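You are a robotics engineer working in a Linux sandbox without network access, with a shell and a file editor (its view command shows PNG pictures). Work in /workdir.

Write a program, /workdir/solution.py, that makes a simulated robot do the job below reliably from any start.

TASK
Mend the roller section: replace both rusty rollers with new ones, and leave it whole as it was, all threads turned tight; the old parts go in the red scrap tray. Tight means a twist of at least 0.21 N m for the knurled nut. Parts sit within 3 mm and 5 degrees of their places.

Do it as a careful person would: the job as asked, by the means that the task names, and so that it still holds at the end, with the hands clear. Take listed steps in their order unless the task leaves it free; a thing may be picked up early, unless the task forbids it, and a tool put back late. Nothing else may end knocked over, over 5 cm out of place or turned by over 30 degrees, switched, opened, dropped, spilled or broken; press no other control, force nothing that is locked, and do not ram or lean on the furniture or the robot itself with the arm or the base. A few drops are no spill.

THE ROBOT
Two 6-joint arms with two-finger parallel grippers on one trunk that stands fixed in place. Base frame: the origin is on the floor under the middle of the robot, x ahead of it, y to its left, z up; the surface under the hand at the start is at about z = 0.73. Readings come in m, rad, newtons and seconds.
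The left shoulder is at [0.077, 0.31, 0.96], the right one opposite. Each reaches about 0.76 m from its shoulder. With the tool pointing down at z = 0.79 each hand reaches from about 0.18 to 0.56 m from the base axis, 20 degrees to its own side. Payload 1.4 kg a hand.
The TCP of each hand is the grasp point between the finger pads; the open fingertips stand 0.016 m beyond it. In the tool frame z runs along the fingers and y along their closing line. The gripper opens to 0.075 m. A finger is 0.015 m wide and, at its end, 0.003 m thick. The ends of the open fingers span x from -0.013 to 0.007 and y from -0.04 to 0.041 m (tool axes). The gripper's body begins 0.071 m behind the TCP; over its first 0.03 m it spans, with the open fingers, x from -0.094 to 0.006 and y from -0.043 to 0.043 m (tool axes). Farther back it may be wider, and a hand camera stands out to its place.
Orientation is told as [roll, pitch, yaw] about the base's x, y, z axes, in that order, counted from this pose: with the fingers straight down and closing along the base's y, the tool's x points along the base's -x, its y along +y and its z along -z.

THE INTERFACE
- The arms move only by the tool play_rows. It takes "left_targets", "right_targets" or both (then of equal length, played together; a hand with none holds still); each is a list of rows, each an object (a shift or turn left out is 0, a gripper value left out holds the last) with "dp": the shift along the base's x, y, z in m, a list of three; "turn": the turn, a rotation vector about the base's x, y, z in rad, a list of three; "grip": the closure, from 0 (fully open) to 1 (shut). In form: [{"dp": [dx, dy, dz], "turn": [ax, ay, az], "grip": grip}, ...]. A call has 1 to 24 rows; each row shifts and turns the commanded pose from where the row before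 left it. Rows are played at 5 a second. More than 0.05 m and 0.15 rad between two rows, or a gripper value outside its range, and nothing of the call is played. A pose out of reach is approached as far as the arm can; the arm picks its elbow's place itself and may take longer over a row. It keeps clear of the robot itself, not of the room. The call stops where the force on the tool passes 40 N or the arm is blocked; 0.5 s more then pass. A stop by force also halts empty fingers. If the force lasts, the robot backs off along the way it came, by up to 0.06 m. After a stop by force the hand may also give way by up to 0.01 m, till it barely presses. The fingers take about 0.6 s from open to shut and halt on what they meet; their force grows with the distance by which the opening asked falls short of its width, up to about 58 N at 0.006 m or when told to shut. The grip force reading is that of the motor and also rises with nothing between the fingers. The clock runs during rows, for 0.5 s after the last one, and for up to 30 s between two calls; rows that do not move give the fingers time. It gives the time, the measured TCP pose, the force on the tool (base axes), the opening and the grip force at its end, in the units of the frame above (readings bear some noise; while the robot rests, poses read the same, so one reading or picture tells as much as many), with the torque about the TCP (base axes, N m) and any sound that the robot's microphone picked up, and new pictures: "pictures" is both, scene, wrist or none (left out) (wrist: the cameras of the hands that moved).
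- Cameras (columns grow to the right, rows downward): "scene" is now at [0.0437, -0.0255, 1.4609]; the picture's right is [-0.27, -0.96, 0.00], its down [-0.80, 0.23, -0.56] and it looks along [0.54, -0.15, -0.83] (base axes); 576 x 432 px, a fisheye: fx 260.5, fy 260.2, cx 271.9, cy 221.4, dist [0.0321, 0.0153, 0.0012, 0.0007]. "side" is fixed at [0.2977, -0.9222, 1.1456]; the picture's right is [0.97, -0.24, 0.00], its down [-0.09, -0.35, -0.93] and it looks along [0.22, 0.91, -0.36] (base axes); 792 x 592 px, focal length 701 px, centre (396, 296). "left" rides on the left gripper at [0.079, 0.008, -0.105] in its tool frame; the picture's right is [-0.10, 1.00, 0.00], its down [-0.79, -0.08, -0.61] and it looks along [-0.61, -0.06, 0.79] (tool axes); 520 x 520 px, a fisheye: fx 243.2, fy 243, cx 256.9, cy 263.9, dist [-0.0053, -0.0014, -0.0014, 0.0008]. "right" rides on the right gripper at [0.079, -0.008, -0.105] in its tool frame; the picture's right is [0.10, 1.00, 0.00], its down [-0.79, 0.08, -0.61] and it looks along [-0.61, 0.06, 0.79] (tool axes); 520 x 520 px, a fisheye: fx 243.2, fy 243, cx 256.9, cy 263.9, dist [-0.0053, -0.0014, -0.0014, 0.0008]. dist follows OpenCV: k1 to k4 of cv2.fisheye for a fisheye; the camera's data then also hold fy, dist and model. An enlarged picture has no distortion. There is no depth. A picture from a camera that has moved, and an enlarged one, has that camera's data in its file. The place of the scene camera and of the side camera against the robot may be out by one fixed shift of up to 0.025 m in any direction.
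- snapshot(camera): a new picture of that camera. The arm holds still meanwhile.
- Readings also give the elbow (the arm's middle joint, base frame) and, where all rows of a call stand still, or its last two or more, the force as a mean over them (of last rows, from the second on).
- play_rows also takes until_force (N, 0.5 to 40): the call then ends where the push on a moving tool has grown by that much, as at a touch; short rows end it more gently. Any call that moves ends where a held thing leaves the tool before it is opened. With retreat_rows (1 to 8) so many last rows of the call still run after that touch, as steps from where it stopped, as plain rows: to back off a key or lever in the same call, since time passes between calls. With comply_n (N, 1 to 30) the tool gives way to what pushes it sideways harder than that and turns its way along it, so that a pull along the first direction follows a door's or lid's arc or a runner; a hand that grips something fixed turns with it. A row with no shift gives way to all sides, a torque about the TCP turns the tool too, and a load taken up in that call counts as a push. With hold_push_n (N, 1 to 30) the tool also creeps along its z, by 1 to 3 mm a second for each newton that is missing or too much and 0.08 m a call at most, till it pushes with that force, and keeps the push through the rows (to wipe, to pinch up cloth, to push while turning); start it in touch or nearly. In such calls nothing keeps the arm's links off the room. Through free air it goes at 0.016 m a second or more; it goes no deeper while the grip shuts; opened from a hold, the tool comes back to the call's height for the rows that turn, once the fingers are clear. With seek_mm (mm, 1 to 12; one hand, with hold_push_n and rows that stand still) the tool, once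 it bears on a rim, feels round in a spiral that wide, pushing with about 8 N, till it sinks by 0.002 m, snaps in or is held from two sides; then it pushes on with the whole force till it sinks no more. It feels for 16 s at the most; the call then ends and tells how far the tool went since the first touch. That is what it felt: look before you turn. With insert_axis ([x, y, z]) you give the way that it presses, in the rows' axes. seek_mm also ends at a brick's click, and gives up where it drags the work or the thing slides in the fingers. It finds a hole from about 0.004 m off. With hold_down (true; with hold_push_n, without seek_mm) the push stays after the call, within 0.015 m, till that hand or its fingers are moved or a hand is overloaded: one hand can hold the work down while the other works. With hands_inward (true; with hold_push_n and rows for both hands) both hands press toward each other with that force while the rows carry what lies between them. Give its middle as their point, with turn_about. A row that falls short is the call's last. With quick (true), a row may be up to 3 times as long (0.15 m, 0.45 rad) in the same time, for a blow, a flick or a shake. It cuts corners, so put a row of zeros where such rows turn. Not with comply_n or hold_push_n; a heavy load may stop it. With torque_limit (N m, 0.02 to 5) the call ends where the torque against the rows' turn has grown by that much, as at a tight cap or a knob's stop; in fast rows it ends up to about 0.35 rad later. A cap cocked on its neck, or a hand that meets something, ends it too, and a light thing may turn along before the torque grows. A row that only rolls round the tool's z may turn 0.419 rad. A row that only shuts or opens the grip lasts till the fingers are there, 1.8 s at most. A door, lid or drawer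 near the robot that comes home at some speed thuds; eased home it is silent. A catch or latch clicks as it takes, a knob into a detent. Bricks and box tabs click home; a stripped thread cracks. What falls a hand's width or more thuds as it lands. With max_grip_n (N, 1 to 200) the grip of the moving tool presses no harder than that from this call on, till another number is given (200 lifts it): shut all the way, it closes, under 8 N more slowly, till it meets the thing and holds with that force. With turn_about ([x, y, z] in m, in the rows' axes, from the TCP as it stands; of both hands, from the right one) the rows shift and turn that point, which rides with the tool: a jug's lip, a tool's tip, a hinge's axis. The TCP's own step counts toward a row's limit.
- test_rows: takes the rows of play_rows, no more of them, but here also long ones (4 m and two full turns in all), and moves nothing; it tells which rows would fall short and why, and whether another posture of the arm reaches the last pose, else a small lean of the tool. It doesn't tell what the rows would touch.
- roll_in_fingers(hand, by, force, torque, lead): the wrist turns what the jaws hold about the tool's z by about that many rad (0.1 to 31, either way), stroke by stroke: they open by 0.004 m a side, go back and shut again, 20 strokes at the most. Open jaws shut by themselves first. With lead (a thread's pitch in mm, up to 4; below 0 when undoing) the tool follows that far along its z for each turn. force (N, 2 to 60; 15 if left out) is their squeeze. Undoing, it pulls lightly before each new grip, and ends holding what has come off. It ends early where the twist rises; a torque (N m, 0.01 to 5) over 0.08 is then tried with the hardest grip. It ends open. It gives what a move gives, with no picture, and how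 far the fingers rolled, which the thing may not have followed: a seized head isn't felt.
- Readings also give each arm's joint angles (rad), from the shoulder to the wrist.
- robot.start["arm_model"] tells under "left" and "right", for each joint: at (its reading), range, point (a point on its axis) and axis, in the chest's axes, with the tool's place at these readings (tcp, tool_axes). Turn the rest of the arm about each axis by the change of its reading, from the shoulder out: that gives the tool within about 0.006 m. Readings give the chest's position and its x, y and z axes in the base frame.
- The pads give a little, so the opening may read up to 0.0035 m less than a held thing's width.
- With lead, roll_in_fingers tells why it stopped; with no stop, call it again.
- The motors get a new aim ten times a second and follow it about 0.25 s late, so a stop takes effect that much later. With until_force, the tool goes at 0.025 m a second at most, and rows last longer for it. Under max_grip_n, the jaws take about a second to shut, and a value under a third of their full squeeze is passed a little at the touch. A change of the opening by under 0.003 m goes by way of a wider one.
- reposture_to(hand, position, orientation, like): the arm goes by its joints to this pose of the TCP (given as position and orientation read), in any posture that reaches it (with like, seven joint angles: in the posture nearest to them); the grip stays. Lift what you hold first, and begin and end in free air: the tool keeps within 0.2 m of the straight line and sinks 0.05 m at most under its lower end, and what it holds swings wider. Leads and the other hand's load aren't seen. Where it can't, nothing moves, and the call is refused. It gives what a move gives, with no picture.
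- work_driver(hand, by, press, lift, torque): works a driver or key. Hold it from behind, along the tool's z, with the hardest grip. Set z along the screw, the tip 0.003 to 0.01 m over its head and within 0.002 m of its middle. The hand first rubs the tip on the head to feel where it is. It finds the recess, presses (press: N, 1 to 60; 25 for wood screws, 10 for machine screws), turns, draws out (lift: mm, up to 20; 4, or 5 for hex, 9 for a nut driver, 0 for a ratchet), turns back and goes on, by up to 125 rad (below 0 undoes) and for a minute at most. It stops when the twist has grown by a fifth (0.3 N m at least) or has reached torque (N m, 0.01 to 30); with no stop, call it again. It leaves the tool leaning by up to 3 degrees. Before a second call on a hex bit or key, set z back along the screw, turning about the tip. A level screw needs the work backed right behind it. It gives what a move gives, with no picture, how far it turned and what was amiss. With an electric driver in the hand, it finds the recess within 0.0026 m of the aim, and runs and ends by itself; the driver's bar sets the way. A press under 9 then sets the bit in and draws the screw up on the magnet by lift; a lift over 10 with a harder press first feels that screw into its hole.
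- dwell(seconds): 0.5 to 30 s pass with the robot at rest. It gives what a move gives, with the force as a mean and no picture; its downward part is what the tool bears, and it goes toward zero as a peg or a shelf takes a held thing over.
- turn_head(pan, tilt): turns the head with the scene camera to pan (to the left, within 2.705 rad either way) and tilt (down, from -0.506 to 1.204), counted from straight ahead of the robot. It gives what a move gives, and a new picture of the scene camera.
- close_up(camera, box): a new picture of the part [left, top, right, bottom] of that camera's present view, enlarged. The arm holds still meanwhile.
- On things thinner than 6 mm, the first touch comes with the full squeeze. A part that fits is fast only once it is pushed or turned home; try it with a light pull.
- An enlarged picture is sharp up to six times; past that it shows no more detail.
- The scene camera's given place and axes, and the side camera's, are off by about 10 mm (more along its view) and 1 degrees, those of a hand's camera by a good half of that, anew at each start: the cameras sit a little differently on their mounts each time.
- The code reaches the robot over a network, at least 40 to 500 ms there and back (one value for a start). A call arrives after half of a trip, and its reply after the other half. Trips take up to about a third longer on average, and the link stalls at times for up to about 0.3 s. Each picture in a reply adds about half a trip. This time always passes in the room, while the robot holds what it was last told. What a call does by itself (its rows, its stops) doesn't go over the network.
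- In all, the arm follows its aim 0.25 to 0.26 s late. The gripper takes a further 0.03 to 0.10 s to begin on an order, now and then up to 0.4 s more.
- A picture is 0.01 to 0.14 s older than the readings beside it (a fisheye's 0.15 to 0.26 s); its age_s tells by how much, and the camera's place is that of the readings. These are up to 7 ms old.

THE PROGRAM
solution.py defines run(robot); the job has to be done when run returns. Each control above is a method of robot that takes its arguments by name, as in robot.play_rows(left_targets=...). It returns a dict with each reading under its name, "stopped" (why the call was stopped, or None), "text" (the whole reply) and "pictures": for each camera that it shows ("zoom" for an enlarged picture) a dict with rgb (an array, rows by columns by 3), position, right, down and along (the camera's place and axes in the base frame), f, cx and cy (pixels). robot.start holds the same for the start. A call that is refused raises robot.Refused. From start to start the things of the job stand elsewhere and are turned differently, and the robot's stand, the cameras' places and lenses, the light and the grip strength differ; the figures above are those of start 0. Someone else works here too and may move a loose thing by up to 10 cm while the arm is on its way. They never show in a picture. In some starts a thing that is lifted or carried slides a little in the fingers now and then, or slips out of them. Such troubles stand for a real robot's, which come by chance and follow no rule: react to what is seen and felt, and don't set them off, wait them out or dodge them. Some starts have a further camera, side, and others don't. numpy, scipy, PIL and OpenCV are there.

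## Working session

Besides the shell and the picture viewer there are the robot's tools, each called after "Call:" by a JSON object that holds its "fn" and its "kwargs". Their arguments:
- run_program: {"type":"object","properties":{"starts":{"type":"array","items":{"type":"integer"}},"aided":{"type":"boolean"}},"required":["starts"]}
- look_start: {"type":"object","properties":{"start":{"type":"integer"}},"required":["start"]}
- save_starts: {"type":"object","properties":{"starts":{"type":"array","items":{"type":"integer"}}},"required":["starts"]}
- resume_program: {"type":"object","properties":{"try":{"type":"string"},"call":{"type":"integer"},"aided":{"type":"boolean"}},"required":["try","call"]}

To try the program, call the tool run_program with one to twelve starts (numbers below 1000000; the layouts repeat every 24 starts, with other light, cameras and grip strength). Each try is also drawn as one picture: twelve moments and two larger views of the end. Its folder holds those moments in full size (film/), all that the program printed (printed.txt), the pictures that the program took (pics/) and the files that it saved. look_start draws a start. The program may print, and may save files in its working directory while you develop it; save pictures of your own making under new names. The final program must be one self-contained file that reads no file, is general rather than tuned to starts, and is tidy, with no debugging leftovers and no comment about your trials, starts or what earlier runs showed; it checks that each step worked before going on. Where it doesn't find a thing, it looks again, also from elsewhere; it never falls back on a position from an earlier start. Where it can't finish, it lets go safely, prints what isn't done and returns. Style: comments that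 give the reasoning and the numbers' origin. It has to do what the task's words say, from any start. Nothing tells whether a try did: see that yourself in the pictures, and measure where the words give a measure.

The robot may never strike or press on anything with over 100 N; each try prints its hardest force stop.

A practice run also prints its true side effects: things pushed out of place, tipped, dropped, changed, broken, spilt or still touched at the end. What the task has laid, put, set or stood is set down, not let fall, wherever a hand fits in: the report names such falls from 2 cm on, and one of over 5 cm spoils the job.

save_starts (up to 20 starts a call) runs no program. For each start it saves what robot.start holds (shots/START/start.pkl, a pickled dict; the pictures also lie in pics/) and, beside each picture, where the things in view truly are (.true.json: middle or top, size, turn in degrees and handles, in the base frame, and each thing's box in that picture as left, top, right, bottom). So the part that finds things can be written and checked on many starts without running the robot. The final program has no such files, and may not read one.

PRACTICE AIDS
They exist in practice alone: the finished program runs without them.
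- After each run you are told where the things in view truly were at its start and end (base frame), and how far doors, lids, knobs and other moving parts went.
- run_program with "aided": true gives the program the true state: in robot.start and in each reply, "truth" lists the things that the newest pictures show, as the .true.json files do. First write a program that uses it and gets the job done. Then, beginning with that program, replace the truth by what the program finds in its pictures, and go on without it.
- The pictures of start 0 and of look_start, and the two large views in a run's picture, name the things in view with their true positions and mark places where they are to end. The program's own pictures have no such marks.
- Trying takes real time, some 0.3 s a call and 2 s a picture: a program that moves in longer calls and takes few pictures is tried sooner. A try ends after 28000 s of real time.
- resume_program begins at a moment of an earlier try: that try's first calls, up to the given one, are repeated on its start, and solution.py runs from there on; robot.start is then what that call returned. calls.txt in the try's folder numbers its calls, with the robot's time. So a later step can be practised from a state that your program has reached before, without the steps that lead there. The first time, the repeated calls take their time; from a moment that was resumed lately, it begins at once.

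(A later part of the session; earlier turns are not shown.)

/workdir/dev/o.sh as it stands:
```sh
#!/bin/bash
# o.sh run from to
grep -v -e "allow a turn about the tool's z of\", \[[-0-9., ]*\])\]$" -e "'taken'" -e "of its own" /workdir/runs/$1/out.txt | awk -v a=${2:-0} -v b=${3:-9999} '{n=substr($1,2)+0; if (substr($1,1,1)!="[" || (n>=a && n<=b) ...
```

```bash
cd /workdir; cat src/p20_fit.py | head -190
```

```text
# Typical colours of what the cameras see. Only their hue tells one edge from another, since light and exposure
# vary; "dark" things are told by brightness, and bare steel mirrors anything, so it only has to differ.
TABLE, YELLOW, RUST, BLUE, STEEL, DARK, RED, HOLE, HAND, MIRROR, SHEEN = range(11)
COLOURS = np.array([(105, 150, 135), (230, 215, 80), (150, 85, 60), (40, 80, 170), (150, 152, 152), (40, 42, 48),
                    (200, 45, 45), (60, 50, 20), (35, 35, 33), (115, 140, 130), (130, 145, 175)], float)


def edge_colour(a, b):
    """The direction in colour space of a step from stuff a to stuff b; zero where any step will do."""
    step = COLOURS[b] - COLOURS[a]
    dark = {a, b} & {DARK, HOLE, HAND}
    if dark and not {a, b} & {BLUE, RUST}:
        return unit(step)
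    if {a, b} <= {TABLE, STEEL, MIRROR, SHEEN}:
        return np.zeros(3)
    return unit(step - step.mean())


EDGE_COLOURS = np.array([[edge_colour(a, b) for b in range(len(COLOURS))] for a in range(len(COLOURS))])


def cast(eye, rays, bodies):
    """For each ray: the distance to the first solid, its stuff, and the index of its body (-1 for the table)."""
    depth = np.full(len(rays), np.inf)
    stuff = np.full(len(rays), TABLE)
    owner = np.full(len(rays), -1)
    for index, body in enumerate(bodies):
        local_eye, local_rays = apply(inv(body.T), eye), rays @ body.T[:3, :3]
        ends = (np.array([body.low - 1e-4, body.high + 1e-4])[:, None] - local_eye) / (local_rays + 1e-12)
        near = np.flatnonzero(ends.min(0).max(1) < ends.max(0).min(1))
        for solid in body.solids if len(near) else ():
            t = solid.hit(local_eye, local_rays[near])
            first = t < depth[near]
            depth[near[first]], stuff[near[first]], owner[near[first]] = t[first], solid.stuff, index
    # A glossy black top mirrors the room only when it is seen at a low angle.
    stuff[(stuff == SHEEN) & (rays[:, 2] < -0.42)] = DARK
    return depth, stuff, owner


class Outline:
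    """Points on those edges of the `traced` bodies that a view should show, and how they move in the picture
    when the bodies move by a twist about the point `about`."""

    def __init__(self, view, traced, others, about, spacing=3.5):
        eye = view.T[:3, 3]
        points, tangents = [], []
        for body in traced:
            local_eye = apply(inv(body.T), eye)
            for solid in body.solids:
                if solid.traced:
                    for p, t in solid.outline(local_eye, spacing / view.f[0]):
                        points.append(apply(body.T, p))
                        tangents.append(t @ body.T[:3, :3].T)
        points, tangents = np.vstack(points), np.vstack(tangents)
        keep = view.shows(view.project(points), 5) & ((points - eye) @ view.T[:3, 2] > 0.01)
        points, tangents = points[keep], tangents[keep]
        pixels = view.project(points)
        along = unit(view.project(points + 1e-5 * tangents) - pixels)
        normals = np.column_stack([-along[:, 1], along[:, 0]])
        n = len(points)
        rays = np.vstack([unit(points - eye), view.rays(pixels - 1.5 * normals), view.rays(pixels + 1.5 * normals)])
        depth, stuff, owner = cast(eye, rays, list(traced) + list(others))
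        reach = np.linalg.norm(points - eye, axis=1)
        before, after = stuff[n:2 * n], stuff[2 * n:]
        keep = depth[:n] > reach - 0.0006
        for side in (slice(n, 2 * n), slice(2 * n, None)):
            keep &= (owner[side] < len(traced)) | (depth[side] > reach - 0.002)
        # Within one stuff only a step in depth on bright steel gives an edge that can be counted on.
        gap = np.abs(np.minimum(depth[n:2 * n], 9) - np.minimum(depth[2 * n:], 9))
        keep &= (before != after) | ((before == STEEL) & (gap > 0.008))
        keep &= ~(np.isin(before, (DARK, HAND)) & np.isin(after, (DARK, HAND)))
        self.points, self.pixels, self.normals = points[keep], pixels[keep], normals[keep]
        self.stuffs = np.column_stack([before, after])[keep]
        self.colours = EDGE_COLOURS[before[keep], after[keep]]
        self.free = ~self.colours.any(1)
        steps = [np.broadcast_to(a, self.points.shape) for a in (X, Y, Z)]
        steps += [np.cross(a, self.points - about) for a in (X, Y, Z)]
        self.flow = np.stack([(view.project(self.points + 1e-5 * s) - self.pixels) / 1e-5 for s in steps], -1)
        self.slopes = np.einsum("ni,nik->nk", self.normals, self.flow)
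        # Edges of a known colour are the surer ones. And since the sides of a long thing fit even if it has slid
        # along itself, the few edges that run across it count up to as much as all the rest.
        across = (self.slopes[:, :3] @ traced[0].T[:3, 0]) ** 2
        across = np.minimum(across * len(across) / (across.sum() + 1e-9), 8)
        self.counts = np.where(self.free, 0.4, 1) * (1 + across)

    def __len__(self):
        return len(self.points)

    def strength(self, gradient):
        """How much a colour gradient (n x m x 3) looks like the edge expected at each point."""
        size = np.linalg.norm(gradient, axis=-1)
        agree = np.einsum("nmc,nc->nm", gradient, self.colours)
        return np.where(self.free[:, None], 0.5 * size, np.maximum(agree, 0)), size


def search(view, outline, root, rng):
    """The best of many twists drawn from a prior (`root` is a square root of its covariance). The picture is
    blurred at first and sharpened as the draws close in on the best ones."""
    pick = np.linspace(0, len(outline) - 1, min(len(outline), 260)).astype(int)
    pixels, normals, flow = outline.pixels[pick], outline.normals[pick], outline.flow[pick] @ root
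    colours, free = outline.colours[pick], outline.free[pick]
    spread = np.sqrt((flow ** 2).sum((1, 2)).mean())
    draws = rng.normal(size=(1500, root.shape[1]))
    draws[0] = 0
    blur = np.clip(spread / 4, 1.0, 6.0)
    width = 1.0
    for _ in range(5):
        image = cv2.GaussianBlur(view.rgb, (0, 0), blur)
        places = pixels[:, None] + np.einsum("nik,hk->nhi", flow, draws)
        offset = (blur + 0.5) * normals[:, None]
        step = view.sample(places + offset, image) - view.sample(places - offset, image)
        value = np.where(free[:, None], 0.3 * np.linalg.norm(step, axis=-1), np.einsum("nhc,nc->nh", step, colours))
        score = np.average(np.tanh(value / 35), 0, outline.counts[pick]) - 0.004 * (draws ** 2).sum(1)
        best = draws[np.argsort(-score)[:20]]
        width *= 0.5
        draws = np.vstack([best, best[rng.integers(0, 20, 500)] + width * rng.normal(size=(500, root.shape[1]))])
        blur = max(1.0, 0.65 * blur)
    return root @ best[0]


def match(view, outline, reach):
    """Offsets along the normals to the nearest good edges, their weights (zero where there is none), and how much
    brighter their near sides are than their far sides."""
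    offsets = np.arange(-reach - 1.5, reach + 1.6, 0.5)
    along = np.column_stack([outline.normals[:, 1], -outline.normals[:, 0]])
    line = outline.pixels[:, None] + offsets[None, :, None] * outline.normals[:, None]
    profile = sum(view.sample(line + side * along[:, None]) for side in (-1, 0, 1)) / 3
    strength, size = outline.strength((profile[:, 4:] - profile[:, :-4]) / 2)
    offsets = offsets[2:-2]
    peak = (size[:, 1:-1] >= size[:, :-2]) & (size[:, 1:-1] > size[:, 2:])
    merit = peak * np.tanh(strength[:, 1:-1] / 12) * np.exp(-0.5 * (offsets[1:-1] / (0.7 * reach)) ** 2)
    k = merit.argmax(1) + 1
    rows = np.arange(len(k))
    low, mid, high = size[rows, k - 1], size[rows, k], size[rows, k + 1]
    found = offsets[k] + 0.25 * (low - high) / np.minimum(low - 2 * mid + high, -1e-6)
    weight = np.tanh(strength[rows, k] / 12) * (merit.max(1) > 0.12)
    sides = np.array([profile[rows, k + 2 + np.clip(side, -k - 2, len(offsets) + 1 - k)] for side in (-5, 5)])
    light = np.log(sides @ (0.3, 0.6, 0.1) + 10) + 0.5 * np.clip((np.median(sides, -1) - 215) / 30, 0, 1)
    return np.where(weight > 0, found, 0), weight, light[0] - light[1]


def fit(view, traced, others, about, root, twist=None):
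    """Moves the `traced` bodies as one until their edges lie on those of the picture, from a first twist or else
    from a search. Returns the motion, the share of the expected edges that were found there, and the information
    that the picture gave on the twist. The bodies themselves are left as they were."""

    def outline_at(twist):
        motion = moved(np.eye(4), twist, about)
        return Outline(view, [b.at(motion @ b.T) for b in traced], others, about + twist[:3])

    lost = np.eye(4), 0.0, np.zeros((6, 6))
    if twist is None:
        outline = outline_at(np.zeros(6))
        if len(outline) < 12:
            return lost
        twist = search(view, outline, root, np.random.default_rng(0))
    state = np.r_[np.linalg.lstsq(root, twist, rcond=None)[0], 0]
    for reach in (5, 3, 2.5, 2):
        outline = outline_at(twist)
        if len(outline) < 12:
            return lost
        found, weight, glare = match(view, outline, reach)
        # Bright areas bleed into dark ones, by 0.1 to 0.4 pixels for each unit of glare. Left out, that would make
        # a bright thing seem nearer than it is, so it is fitted as well.
        found -= (0.25 + 0.15 * state[-1]) * glare
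        slopes, A = (np.column_stack([part, 0.15 * glare]) for part in (outline.slopes, outline.slopes @ root))
        step = np.zeros(len(state))
        for scale in (reach / 2, reach / 3, reach / 4, reach / 5):
            # Neighbouring points err alike, so each counts as if it were good to 1.5 pixels only.
            w = weight / (1 + ((found - A @ step) / scale) ** 2) ** 2 / 1.5 ** 2
            step = np.linalg.solve((A.T * w) @ A + np.eye(len(state)), (A.T * w) @ found - state)
        state = state + step
        twist = root @ state[:-1]
    share = np.average((weight > 0.25) & (np.abs(found - A @ step) < 1.0), weights=outline.counts)
    both = (slopes.T * w) @ slopes
    return moved(np.eye(4), twist, about), share, both[:6, :6] - np.outer(both[6, :6], both[6, :6]) / (both[6, 6] + 1)


def spread(shift, turn, T=np.eye(4)):
    """The root of a prior with these standard deviations along and about the axes of T (m, degrees)."""
    sizes = np.r_[np.broadcast_to(shift, 3), np.radians(np.broadcast_to(turn, 3))]
    return np.kron(np.eye(2), T[:3, :3]) * sizes
```

```bash
cd /workdir; dev/o.sh 018_start1 | tail -75 | cut -c1-200
```

```text
[0 0] STEP 0 survey cpu 0
[8 14]  frame [ 395.53 -205.3   730.  ] -1.9 leaflet [array([ 216.8, -126.3,    0. ,    3. ,    0. ])]
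[8 14]    scrap tray [ -31.  -334.9    0.4    0.1    0. ] 
[8 14]    cradle [-81.7 324.4   0.2  -9.9  -0. ] 
[8 14]    new roller [123.5 232.6  20.   35.8  -0.7] err [0.5 0.6 0. ] yaw -0.2 tilt(true) 0.0
[8 14]    new roller [-66.9 401.1  20.   -8.9  -0.6] err [ 4.1  3.1 -8. ] yaw -0.9 tilt(true) 0.0
[8 14] STEP 1 calibrate cpu 15
[11 39]   look l placed 0.83 [ -4.5 -22.1   1.7  -1.5  -2.4  -1.5]
[13 43]   look l placed 0.97 [ 3.  -0.2  0.1 -0.1 -1.   0.4]
[15 48]   look l placed 0.91 [ 1.3  0.6 -1.3  0.1 -0.5  0.1]
[15 48] STEP 2 calibrate cpu 17
[20 64]   look r placed 0.62 [ -0.  -13.8  -0.   -0.9  -0.6   0.5]
[22 68]   look r placed 0.99 [ 1.3 -0.6 -0.4 -0.  -0.5 -0.1]
[24 73]   look r placed 0.84 [ 0.2  0.   0.1 -0.1 -0.2 -0.1]
[24 73]  turn[r lean0 win240]
[26 77]   look r placed 0.94 [ 0.6  0.7  1.5  0.  -0.2 -0.1]
[26 77]   locate nut 58 [-93.   -0.   81.8   0.   -0. ] moved [ 0.  -0.  -0.2  0.   0.  -0. ] err [ 0.  -0.   3.8] yaw 0.0 tilt(true) 0.0
[27 81]  reach True [-0.6 -0.7 -1.  -0.  -0.1  0.1]
[29 88]   stroke 0.66 w 28.7 G 58.0 Tz -0.08 F [2.6, 2.5, -0.3] at [ 0.8 -1.7  3.6]
[31 96]   stroke 1.33 w 26.9 G 58.1 Tz -0.05 F [1.2, 1.6, -1.0] at [ 1.1 -2.2  4.1]
[33 104]   stroke 1.99 w 28.2 G 58.2 Tz -0.01 F [1.5, 1.9, 0.4] at [ 0.8 -1.7  5.3]
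[35 113]   stroke 2.65 w 29.1 G 57.5 Tz -0.03 F [1.6, 1.9, -0.6] at [ 1.4 -2.   5.9]
[37 121]   stroke 3.32 w 27.2 G 57.6 Tz -0.07 F [2.7, 0.0, -0.6] at [ 1.5 -2.4  6.5]
[39 130]   stroke 3.98 w 28.1 G 57.8 Tz -0.02 F [2.1, 1.6, 0.8] at [ 0.6 -1.5  8. ]
[41 138]   stroke 4.65 w 28.6 G 58.0 Tz -0.02 F [2.6, 1.8, 0.2] at [ 0.1 -1.2  7.6]
[43 146]   stroke 5.31 w 27.3 G 57.8 Tz -0.05 F [2.3, 1.9, 0.1] at [ 1.2 -2.2  9.7]
[45 155]   stroke 5.97 w 27.7 G 58.2 Tz -0.05 F [2.4, 2.2, -0.5] at [ 1.5 -2.5 10.2]
[49 160]   pull False 0.9 mm -25 N; -0.2 mm 3 N;
[51 168]   stroke 6.64 w 28.8 G 58.1 Tz -0.03 F [2.1, 1.1, -0.5] at [ 0.3 -1.4 10.3]
[54 172]   pull True 23.3 mm -1 N;
[55 172]   look r placed 0.97 [ 0.8  0.8  0.6 -0.1 -0.2  0. ]
[55 172]   grasp nut 79/100 w 28.8 [-92.5   0.  114.1 -36.5  -1.5] slid [-0.9 -0.1  2.1  0.   0.7  0. ] err [ 0.5 -1.   4.1] yaw 0.0 tilt(true) 1.0
[55 172] lead [[-5.0, -26.0, -16.0, -11.0, -14.0, -3.0], [6.0, 18.0, 9.0, 14.0, 14.0, 8.0]]
[56 174]    !  [('right hand out of reach, approached as far as the arm can', 'row 2 (row 2: joint 6 at its end (1 is at the shoulder); short by 0.001 m and 0.14 rad)')]
[56 174] SETBACK the right arm fell short
[56 174] Traceback (most recent call last):
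  File "solution.py", line 2087, in run
    if 'extra' in _G: extra(job)
                      ~~~~~^^^^^
  File "solution.py", line 2108, in extra
    arm.settle(above@inv(arm.grasp),0.0001,0.02,1); job.check_grasp(arm)
    ~~~~~~~~~~^^^^^^^^^^^^^^^^^^^^^^^^^^^^^^^^^^^^
  File "solution.py", line 1063, in settle
    self.follow(self.run_up(self.cal.angles(T)))
    ~~~~~~~~~~~^^^^^^^^^^^^^^^^^^^^^^^^^^^^^^^^^
  File "solution.py", line 1034, in follow
    self.play(aims, None if width is None else [width] * len(aims), **options)
    ~~~~~~~~~^^^^^^^^^^^^^^^^^^^^^^^^^^^^^^^^^^^^^^^^^^^^^^^^^^^^^^^^^^^^^^^^^
  File "solution.py", line 993, in play
    raise Setback(self.reply["stopped"] or f"the {self.name} arm fell short")
<run_path>.Setback: the right arm fell short
```

```bash
cd /workdir; dev/o.sh 015_start1 | grep -v -e stroke -e '  look' | cut -c1-150 | head -130
```

```text
[0 0] STEP 0 survey cpu 0
[8 14]  frame [ 395.37 -205.09  730.  ] -1.9 leaflet [array([ 216.8, -126.3,    0. ,    3. ,    0. ])]
[8 14]    scrap tray [ -31.  -334.8    0.4    0.1    0. ] 
[8 14]    cradle [-80.5 361.1   0.   -8.1   0. ] 
[8 14]    new roller [123.4 232.6  20.   35.8  -0.7] err [0.4 0.6 0. ] yaw -0.2 tilt(true) 0.0
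[8 14]    new roller [-70.1 399.6  28.   -8.4   0.3] err [0.9 1.6 0. ] yaw -0.4 tilt(true) 0.0
[8 14] STEP 1 calibrate cpu 12
[15 45] STEP 2 calibrate cpu 14
[24 70] STEP 3 search new roller cpu 16
[24 70] STEP 4 search new roller cpu 16
[24 70] STEP 5 search scrap tray cpu 16
[24 70] STEP 6 reserve cpu 16
[24 70] STEP 7 take_off nut cpu 21
[24 70]  turn[r lean0 win240]
[26 79]   locate nut 60 [-92.9  -0.1  82.    0.   -0. ] moved [ 0.1 -0.1  0.   0.   0.  -0. ] err [ 0.1 -0.1  4. ] yaw 0.0 tilt(true) 0.0
[27 82]  reach True [-0.2 -0.  -0.6  0.  -0.1  0.1]
[49 161]   pull False 1.2 mm -24 N; 0.2 mm 4 N;
[54 174]   pull True 22.4 mm -3 N;
[55 174]   grasp nut 100 w 28.8 [-92.9  -0.3 112.5 -36.6  -0.6] slid [-0.5 -0.1  0.6  0.   0.2  0. ] err [ 0.1 -0.3  3.5] yaw 0.0 tilt(true) 1.0
[57 179]   grasp nut 98 w 28.8 [-75.  226.8  28.7 -52.1   0.2] slid [-0.   0.   0.4  0.   0.2 -0. ] err [-1.   0.8  1.7] yaw 0.0 tilt(true) 1.0
[60 184]  lower True [-76.4 225.5  12.5 -52.    0.1] F [-0.6, -1.8, 6.7]
[63 188]   locate nut 84 [-76.4 225.4  12.9 -52.    0.1] moved [-0.  -0.1  0.3 -0.  -0.   0. ] err [-1.4  1.4  2.9] yaw 0.0 tilt(true) 0.0
[63 188] STEP 8 take_off nut cpu 24
[63 188]  turn[r lean10 win225]
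[66 197]   locate nut 91 [93.1 -0.2 81.5 -0.  -0. ] moved [ 0.1 -0.2 -0.5 -0.   0.  -0. ] err [ 0.1 -0.2  3.5] yaw 0.0 tilt(true) 0.0
[66 197]   CHANGE nut [-76.4 225.4  12.9 -52.    0.1] -> [-72.9 216.3  14.2   1.9   0. ] err [ 2.1 -7.7  4.2] yaw 0.0 tilt(true) 0.0
[66 197]  reach False 
[66 197] SETBACK the nut is not as it was
[67 199]  turn[r lean10 win225]
[69 200]   locate nut 87 [93.2 -0.3 81.4 -0.  -0. ] moved [ 0.1 -0.1 -0.1 -0.   0.   0. ] err [ 0.2 -0.3  3.4] yaw 0.0 tilt(true) 0.0
[70 204]  reach True [-1.7  0.1 -0.4  0.1  0.5 -0.4]
[92 290]   pull False 1.9 mm -13 N; 0.5 mm 3 N;
[98 304]   pull True 21.9 mm -2 N;
[99 304]   grasp nut 81 w 28.7 [ 92.1  -1.2 113.4 -51.5  -1.9] slid [-2.3 -0.1 -0.3  0.  -0.1  0. ] err [ 0.1 -1.2  4.4] yaw 0.0 tilt(true) 1.0
[102 313]   grasp nut 100 w 28.7 [ -8.  221.4  30.8  38.4   0.1] slid [-0.7 -0.1  0.4  0.   0.3  0. ] err [-1.   0.4  2.8] yaw 0.0 tilt(true) 1.0
[102 313]   CHANGE nut [-72.9 216.3  14.2   1.9   0. ] -> [-75.1 224.3  14.1   1.9   0. ] err [-0.1  0.3  4.1] yaw 0.0 tilt(true) 0.0
[102 313]   CHANGE new roller [123.4 232.6  20.   35.8  -0.7] -> [126.9 234.5  17.8  36.6   1.2] err [ 3.9  2.5 -2.2] yaw 0.6 tilt(true) 0.0
[102 313]  lower None [ -8.  221.4  30.8  38.4   0.1] F [-3.4, -3.0, -0.2]
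[104 315]   grasp nut 100 w 28.7 [-13.4 215.6  27.5  38.3  -0.9] slid [-0.2  0.   0.3  0.   0.  -0. ] err [-0.4  0.6  3.5] yaw 0.0 tilt(true) 0.0
[106 318]   grasp nut 100 w 28.7 [ -9.9 217.5  32.7  38.2   0.3] slid [-0.1  0.   0.2  0.  -0.  -0. ] err [0.1 0.5 1.7] yaw 0.0 tilt(true) 1.0
[109 324]  lower True [ -9.5 216.3  13.2  38.4   0.1] F [-4.3, -3.2, 3.2]
[112 327]   locate nut 90 [ -9.  215.9  13.3  38.4   0.1] moved [ 0.5 -0.4  0.1 -0.   0.  -0. ] err [0.  0.9 3.3] yaw 0.0 tilt(true) 0.0
[112 327] STEP 9 park bar cpu 30
[112 327]  plan bar[r off-1 p-12 t0]
[116 340]  reach True [-0.4  1.6 -0.3  0.   0.1  0. ]
[120 346]   grasp bar 68/71/70 w 15.7 [-93.1   0.9 101.4  90.   -0.1] slid [-1.2  0.3  0.6  0.1  0.2  0.1] err [-0.1 -0.1 -0.6] yaw 90.0 tilt(true) 1.
[122 349]   grasp bar 82 w 15.7 [-148.6   14.7   50.2   89.7   -0.5] slid [-0.2  0.1  0.5  0.1  0.3  0. ] err [-0.6  0.7 -1.8] yaw 89.7 tilt(true) 0.0
[125 355]  lower True [-149.3   12.3    7.3  -90.    -0.3] F [-2.1, -1.3, 2.6]
[128 359]   locate bar 99 [-149.9   10.2    8.7  -89.9   -0.2] moved [-0.7 -2.1  1.4  0.1  0.2  0.1] err [ 0.1  0.2 -0.3] yaw -89.9 tilt(true) 0.0
[128 359] STEP 10 park bar cpu 35
[128 359]  plan bar[r off-5 p12 t0]
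[133 374]  reach True [-0.8 -0.5  0.5  0.2  0.   0.1]
[137 379]   grasp bar 77/77/75 w 15.8 [92.4 -2.  98.9 89.9 -0.1] slid [ 1.5 -0.8  0.2  0.7  0.1  0. ] err [-0.6 -2.  -0.1] yaw 89.9 tilt(true) 1.0
[139 384]   grasp bar 75/75/75 w 15.8 [137.3 -45.6  46.4 -90.   -0.3] slid [ 0.1 -0.  -0.1  0.8 -0.1 -0.1] err [ 0.3 -0.6  0.4] yaw -90.0 tilt(true) 1
[141 388]   grasp bar 74/73/74 w 15.8 [141.  -44.3  50.4  90.   -0. ] slid [-0.3  0.   0.5  0.4 -0.1 -0.1] err [ 0.  -0.3  0.4] yaw 90.0 tilt(true) 1.
[144 394]  lower True [141.7 -43.6   9.1 -90.   -0.1] F [-3.6, -1.0, 4.6]
[147 398]   locate bar 59/55/40/36/67 [141.9 -42.1   7.6  89.8   0.5] moved [ 0.2  1.5 -1.4  0.6  0.3 -0.2] err [ 0.9  1.9 -1.4] yaw 89.8 tilt(true) 0
[147 398] STEP 11 scrap rusty roller cpu 42
[150 409]   locate scrap tray 80 [ -31.9 -335.8    0.9    0.1    0.2] moved [-0.9 -1.   0.5 -0.1 -0.2 -0.1] 
[150 409]  plan rusty roller[r off-3 p0 t-0]
[154 422]  reach True [-0.2  1.8  0.5  0.3  0.3  0.1]
[158 427]   grasp rusty roller 64/47/47 w 39.3 [  1.9 -33.8  88.2   0.   -0.2] slid [-0.7  0.8 -0.9  0.   0.   0. ] err [-0.1  0.2  0.2] yaw 0.0 tilt(
[160 432]   grasp rusty roller 88 w 39.3 [ -32.7 -379.1   69.6   -0.     1. ] slid [-0.1 -0.2 -0.2  0.  -0.3  0.1] err [ 1.3 -4.1  2.6] yaw -0.0 tilt(
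[163 439]  lower True [ -34.3 -377.4   25.9   -0.     0.2] F [-6.0, 2.4, 3.8]
[166 442]   locate rusty roller 76 [ -34.2 -377.8   24.8   -0.    -0.1] moved [ 0.1 -0.5 -1.1  0.   0.3  0. ] err [ 1.8 -4.8  0.8] yaw -0.0 tilt(true)
[166 442] STEP 12 scrap rusty roller cpu 48
[168 445]   locate scrap tray 85 [ -31.4 -336.2    1.5   -0.     0.4] moved [ 0.4 -0.4  0.6 -0.1 -0.2 -0.1] 
[168 445]  plan rusty roller[r off-3 p0 t12]
[171 455]  reach True [-0.8 -1.6 -0.7  0.1  0.1 -0.2]
[175 460]   grasp rusty roller 90 w 39.6 [  2.7 106.6  84.1  -0.2  -0.1] slid [-0.5  0.3 -0.9  0.  -0.4  0. ] err [0.7 0.6 1.1] yaw -0.2 tilt(true) 0.
[177 466]   grasp rusty roller 78/78/77 w 39.6 [ -36.1 -309.4   65.1    0.2   -0.4] slid [-0.  -0.   0.2  0.   0.1 -0. ] err [ 0.9 -2.4  1.1] yaw 0.2 
[179 469]   grasp rusty roller 79/78/78 w 39.6 [ -32.8 -310.1   72.    -0.3    0.5] slid [-0.  -0.  -0.1  0.  -0.   0. ] err [ 0.2 -4.1  1. ] yaw -0.3
[182 476]  lower True [ -31.3 -310.    24.8   -0.1    0.6] F [-3.0, 1.5, 3.0]
[185 479]   locate rusty roller 76 [ -31.  -311.    24.5   -0.1   -0.1] moved [ 0.2 -1.  -0.3  0.   0.6 -0. ] err [ 1.  -5.   0.5] yaw -0.1 tilt(true)
[185 479] STEP 13 seat new roller cpu 53
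[185 479]  plan new roller[r off-5 p30 t0]
[188 488]   locate new roller 80 [125.7 233.7  18.2  35.6   1. ] moved [-1.2 -0.7 -1.8 -0.1  0.2 -0.9] err [ 2.7  1.7 -1.8] yaw -0.4 tilt(true) 0.0
[192 498] SETBACK the fingers did not get around the new roller
[194 503]  plan new roller[r off-5 p30 t0]
[196 505]   locate new roller 75 [125.9 234.   17.1  35.7   1.4] moved [ 0.2  0.3 -2.9  0.2 -0.4  0. ] err [ 2.9  2.  -2.9] yaw -0.3 tilt(true) 0.0
[200 516]  reach True [ 1.5  0.8  0.4  0.1 -0.1  0.1]
[206 527] SETBACK the new roller sticks
[208 532]  plan new roller[r off-5 p30 t0]
[210 535]   locate new roller 78 [125.7 233.1  18.3  35.7   1.5] moved [-0.3 -0.9 -1.7  0.1 -0.1 -0. ] err [ 2.7  3.1 -1.7] yaw -0.3 tilt(true) 1.0
[211 538]  reach True [ 0.9  0.2  1.5  0.   0.1 -0.1]
[215 544]   grasp new roller 76/80/76 w 39.7 [116.  225.3  43.2  35.9  -2.4] slid [ 0.7  0.  -2.3 -0.1  0.9 -0.2] err [1.  1.3 0.2] yaw -0.1 tilt(true
[217 549]   grasp new roller 81 w 39.7 [ -8.2 -37.4  81.7  -0.3  -2.3] slid [ 0.3 -0.2 -0.7 -0.   0.6 -0. ] err [ 0.8  0.6 -0.3] yaw -0.3 tilt(true) 3
[221 557]   grasp new roller 82 w 39.7 [  1.5 -34.5  88.5  -0.   -0.2] slid [ 0.  -0.1 -0.   0.   0.1  0. ] err [0.5 0.5 0.5] yaw -0.0 tilt(true) 2.0
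[224 563]  lower True [  3.8 -35.1  44.5  -0.2   0.1] F [-1.3, 0.5, 7.8]
[227 567]   locate new roller 87 [  1.8 -34.6  44.7  -0.2   0.5] moved [-1.9  0.5  0.2 -0.  -0.4 -0. ] err [-1.2  0.4  0.7] yaw -0.2 tilt(true) 1.0
[227 567] STEP 14 seat new roller cpu 59
[227 567]  plan new roller[l off3 p0 t0]
[232 582]   locate new roller 73 [-67.9 400.8  26.5  -8.9   0.1] moved [ 2.3  1.1 -1.5 -0.1 -0.3 -0.4] err [ 3.1  2.8 -1.5] yaw -0.9 tilt(true) 0.0
[233 585]  reach True [-0.5  0.1 -0.9 -0.1  0.3  0.2]
[237 591]   grasp new roller 74/74/75 w 39.3 [-69.1 400.9  69.4  -8.5   1. ] slid [-0.1 -0.5 -0.9  0.   0.4 -0.3] err [1.9 2.9 0.4] yaw -0.5 tilt(true
[239 596]   grasp new roller 71/69/69 w 39.3 [ -1.9 107.3  91.5  -0.    0.4] slid [ 0.  -0.  -0.2  0.  -0.2  0.1] err [ 0.1  0.3 -0.5] yaw -0.0 tilt(t
[239 596]   CHANGE nut [-75.1 224.3  14.1   1.9   0. ] -> [-10.  215.8  14.3   1.9  -0. ] err [-1.   0.8  4.3] yaw 0.0 tilt(true) 0.0
[239 596]  lower None [ -1.9 107.3  91.5  -0.    0.4] F [-5.4, 4.4, -3.9]
[241 599]   grasp new roller 76/75/77 w 39.3 [ -1.2 107.1  88.4  -0.1   0.7] slid [ 0.2 -0.  -0.1  0.   0.2  0.1] err [ 0.8  1.1 -0.6] yaw -0.1 tilt(t
[245 608]   grasp new roller 70/70/70 w 39.3 [ -0.  105.6  86.6  -0.1   0.4] slid [-0.   0.   0.   0.   0.1 -0.1] err [1.  1.6 0.6] yaw -0.1 tilt(true
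[249 617]   grasp new roller 71/71/70 w 39.3 [  0.5 105.1  86.9  -0.    0.2] slid [ 0.  0. -0.  0. -0.  0.] err [ 0.5  1.1 -0.1] yaw -0.0 tilt(true) 2
[253 626]   grasp new roller 70/69/68 w 39.3 [ -0.8 106.6  85.7  -0.1   0.6] slid [ 0.1  0.  -0.   0.   0.1 -0. ] err [1.2 1.6 0.7] yaw -0.1 tilt(true
[256 633] SETBACK the new roller did not go down into its place
[256 633]  lower failed [ 7.3 99.  63.5 -0.2 -2.4] F [0.1, -0.8, 1.7]
[260 640]   grasp new roller 65/64/61 w 39.3 [  7.3 105.  106.1   1.   -3.3] slid [-0.1 -0.1  0.3  0.  -1.9  0.3] err [0.3 0.  0.1] yaw 1.0 tilt(true)
[264 649]   grasp new roller 64/64/64 w 39.3 [  2.1 105.   93.8  -0.2  -0.6] slid [-0.   0.   0.1  0.  -0.1 -0. ] err [ 1.1  1.  -0.2] yaw 0.8 tilt(tr
[268 657]   grasp new roller 70/70/74 w 39.3 [  0.8 105.5  87.9   0.1   0.1] slid [ 0.1  0.  -0.3  0.  -0.  -0. ] err [ 0.8  1.5 -0.1] yaw 0.1 tilt(tr
[271 664]  lower True [ -1.  105.4  43.8  -0.1   0.3] F [1.2, -0.5, 2.9]
[274 667]   locate new roller 83 [  0.1 105.8  44.3  -0.6   1.1] moved [ 1.1  0.3  0.6  0.   0.8 -0.5] err [1.1 0.8 0.3] yaw -0.6 tilt(true) 23.0
[274 667] STEP 15 seat bar cpu 73
[274 667]  plan bar[r off-5 p12 t1]
[279 684]   locate bar 93 [141.7 -45.6   8.7  89.6   0.5] moved [-0.3 -3.5 -0.3 -0.   0.3 -0.2] err [ 0.7 -1.6 -0.3] yaw 89.6 tilt(true) 0.0
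[284 698]  reach True [ 0.7 -1.7  0.7  0.1 -0.2 -0.2]
[288 703]   grasp bar 89 w 15.8 [134.4 -46.7  39.4  89.5  -0.3] slid [ 0.1 -1.2 -0.6  0.8  0.4 -0.1] err [ 0.4 -1.7  1.4] yaw 89.5 tilt(true) 2.0
[290 708]   grasp bar 86 w 15.8 [93.2  1.9 95.1 89.8 -0.1] slid [-0.4  0.1  0.6  0.   0.1  0. ] err [-0.8  0.9 -0.9] yaw 89.8 tilt(true) 1.0
[294 716]   grasp bar 84 w 15.8 [ 92.3  -0.2 100.1  90.   -0.1] slid [-0.2  0.1  0.4 -0.1  0.2 -0. ] err [-0.7  0.8 -0.9] yaw 90.0 tilt(true) 1.0
[298 724]   grasp bar 85 w 15.8 [ 91.6  -0.7  98.5 -90.   -0.3] slid [-0.2  0.   0.2  0.  -0.   0. ] err [-0.4  1.3 -1.5] yaw -90.0 tilt(true) 1.0
[302 733]   grasp bar 85 w 15.8 [ 90.9  -1.2  99.6 -90.   -0.1] slid [-0.1  0.1  0.1 -0.1  0.1 -0. ] err [-0.1  1.8 -1.4] yaw -90.0 tilt(true) 1.0
[305 740] SETBACK the bar did not go down into its place
[305 740]  lower failed [ 94.8   0.2  86.7 -90.    0.2] F [-1.5, 0.0, 16.7]
[309 747]   grasp bar 87 w 15.8 [87.1 -3.8 96.5 89.5 -0.2] slid [ 0.1 -0.1 -0.1  0.4 -0.2  0. ] err [-0.9  1.2 -0.5] yaw -89.5 tilt(true) 1.0
[313 755]   grasp bar 82 w 15.8 [92.4 -1.8 98.4 89.9 -0.2] slid [-0.   0.1  0.1 -0.   0.1 -0. ] err [-0.6  0.2 -0.6] yaw 89.9 tilt(true) 1.0
[317 763]   grasp bar 86 w 15.8 [ 93.6  -0.8 100.2  89.9  -0.2] slid [-0.3  0.   0.4 -0.2  0.2  0. ] err [-0.4  1.2 -0.8] yaw 89.9 tilt(true) 1.0
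[321 771]   grasp bar 86 w 15.8 [ 93.   -1.1 100.1  89.9  -0.3] slid [-0.  -0.   0.  -0.   0.1  0. ] err [-1.   0.9 -1.9] yaw 89.9 tilt(true) 1.0
[324 779] SETBACK the bar did not go down into its place
[324 779]  lower failed [93.8 -0.6 86.3 89.9 -0.1] F [-2.7, -0.5, 17.3]
[328 785]   grasp bar 86 w 15.8 [89.5  1.  97.4 89.9 -0.2] slid [ 0.1 -0.  -0.1  0.2 -0.2  0. ] err [-0.5  2.  -1.6] yaw 89.9 tilt(true) 1.0
[332 794]   grasp bar 86 w 15.8 [92.4  1.4 99.4 90.   0. ] slid [-0.1  0.   0.2  0.   0.1  0. ] err [-0.6  1.4 -1.6] yaw 90.0 tilt(true) 1.0
[336 802]   grasp bar 86 w 15.8 [ 93.3   0.6 101.1 -90.   -0. ] slid [ 0.   0.1  0.  -0.1  0.  -0. ] err [-0.7  1.6 -1.9] yaw -90.0 tilt(true) 1.0
[340 810]   grasp bar 85 w 15.8 [92.6  1.  99.9 89.8 -0.1] slid [-0.1 -0.   0.   0.  -0.   0. ] err [-0.4  2.  -2.1] yaw 89.8 tilt(true) 1.0
```

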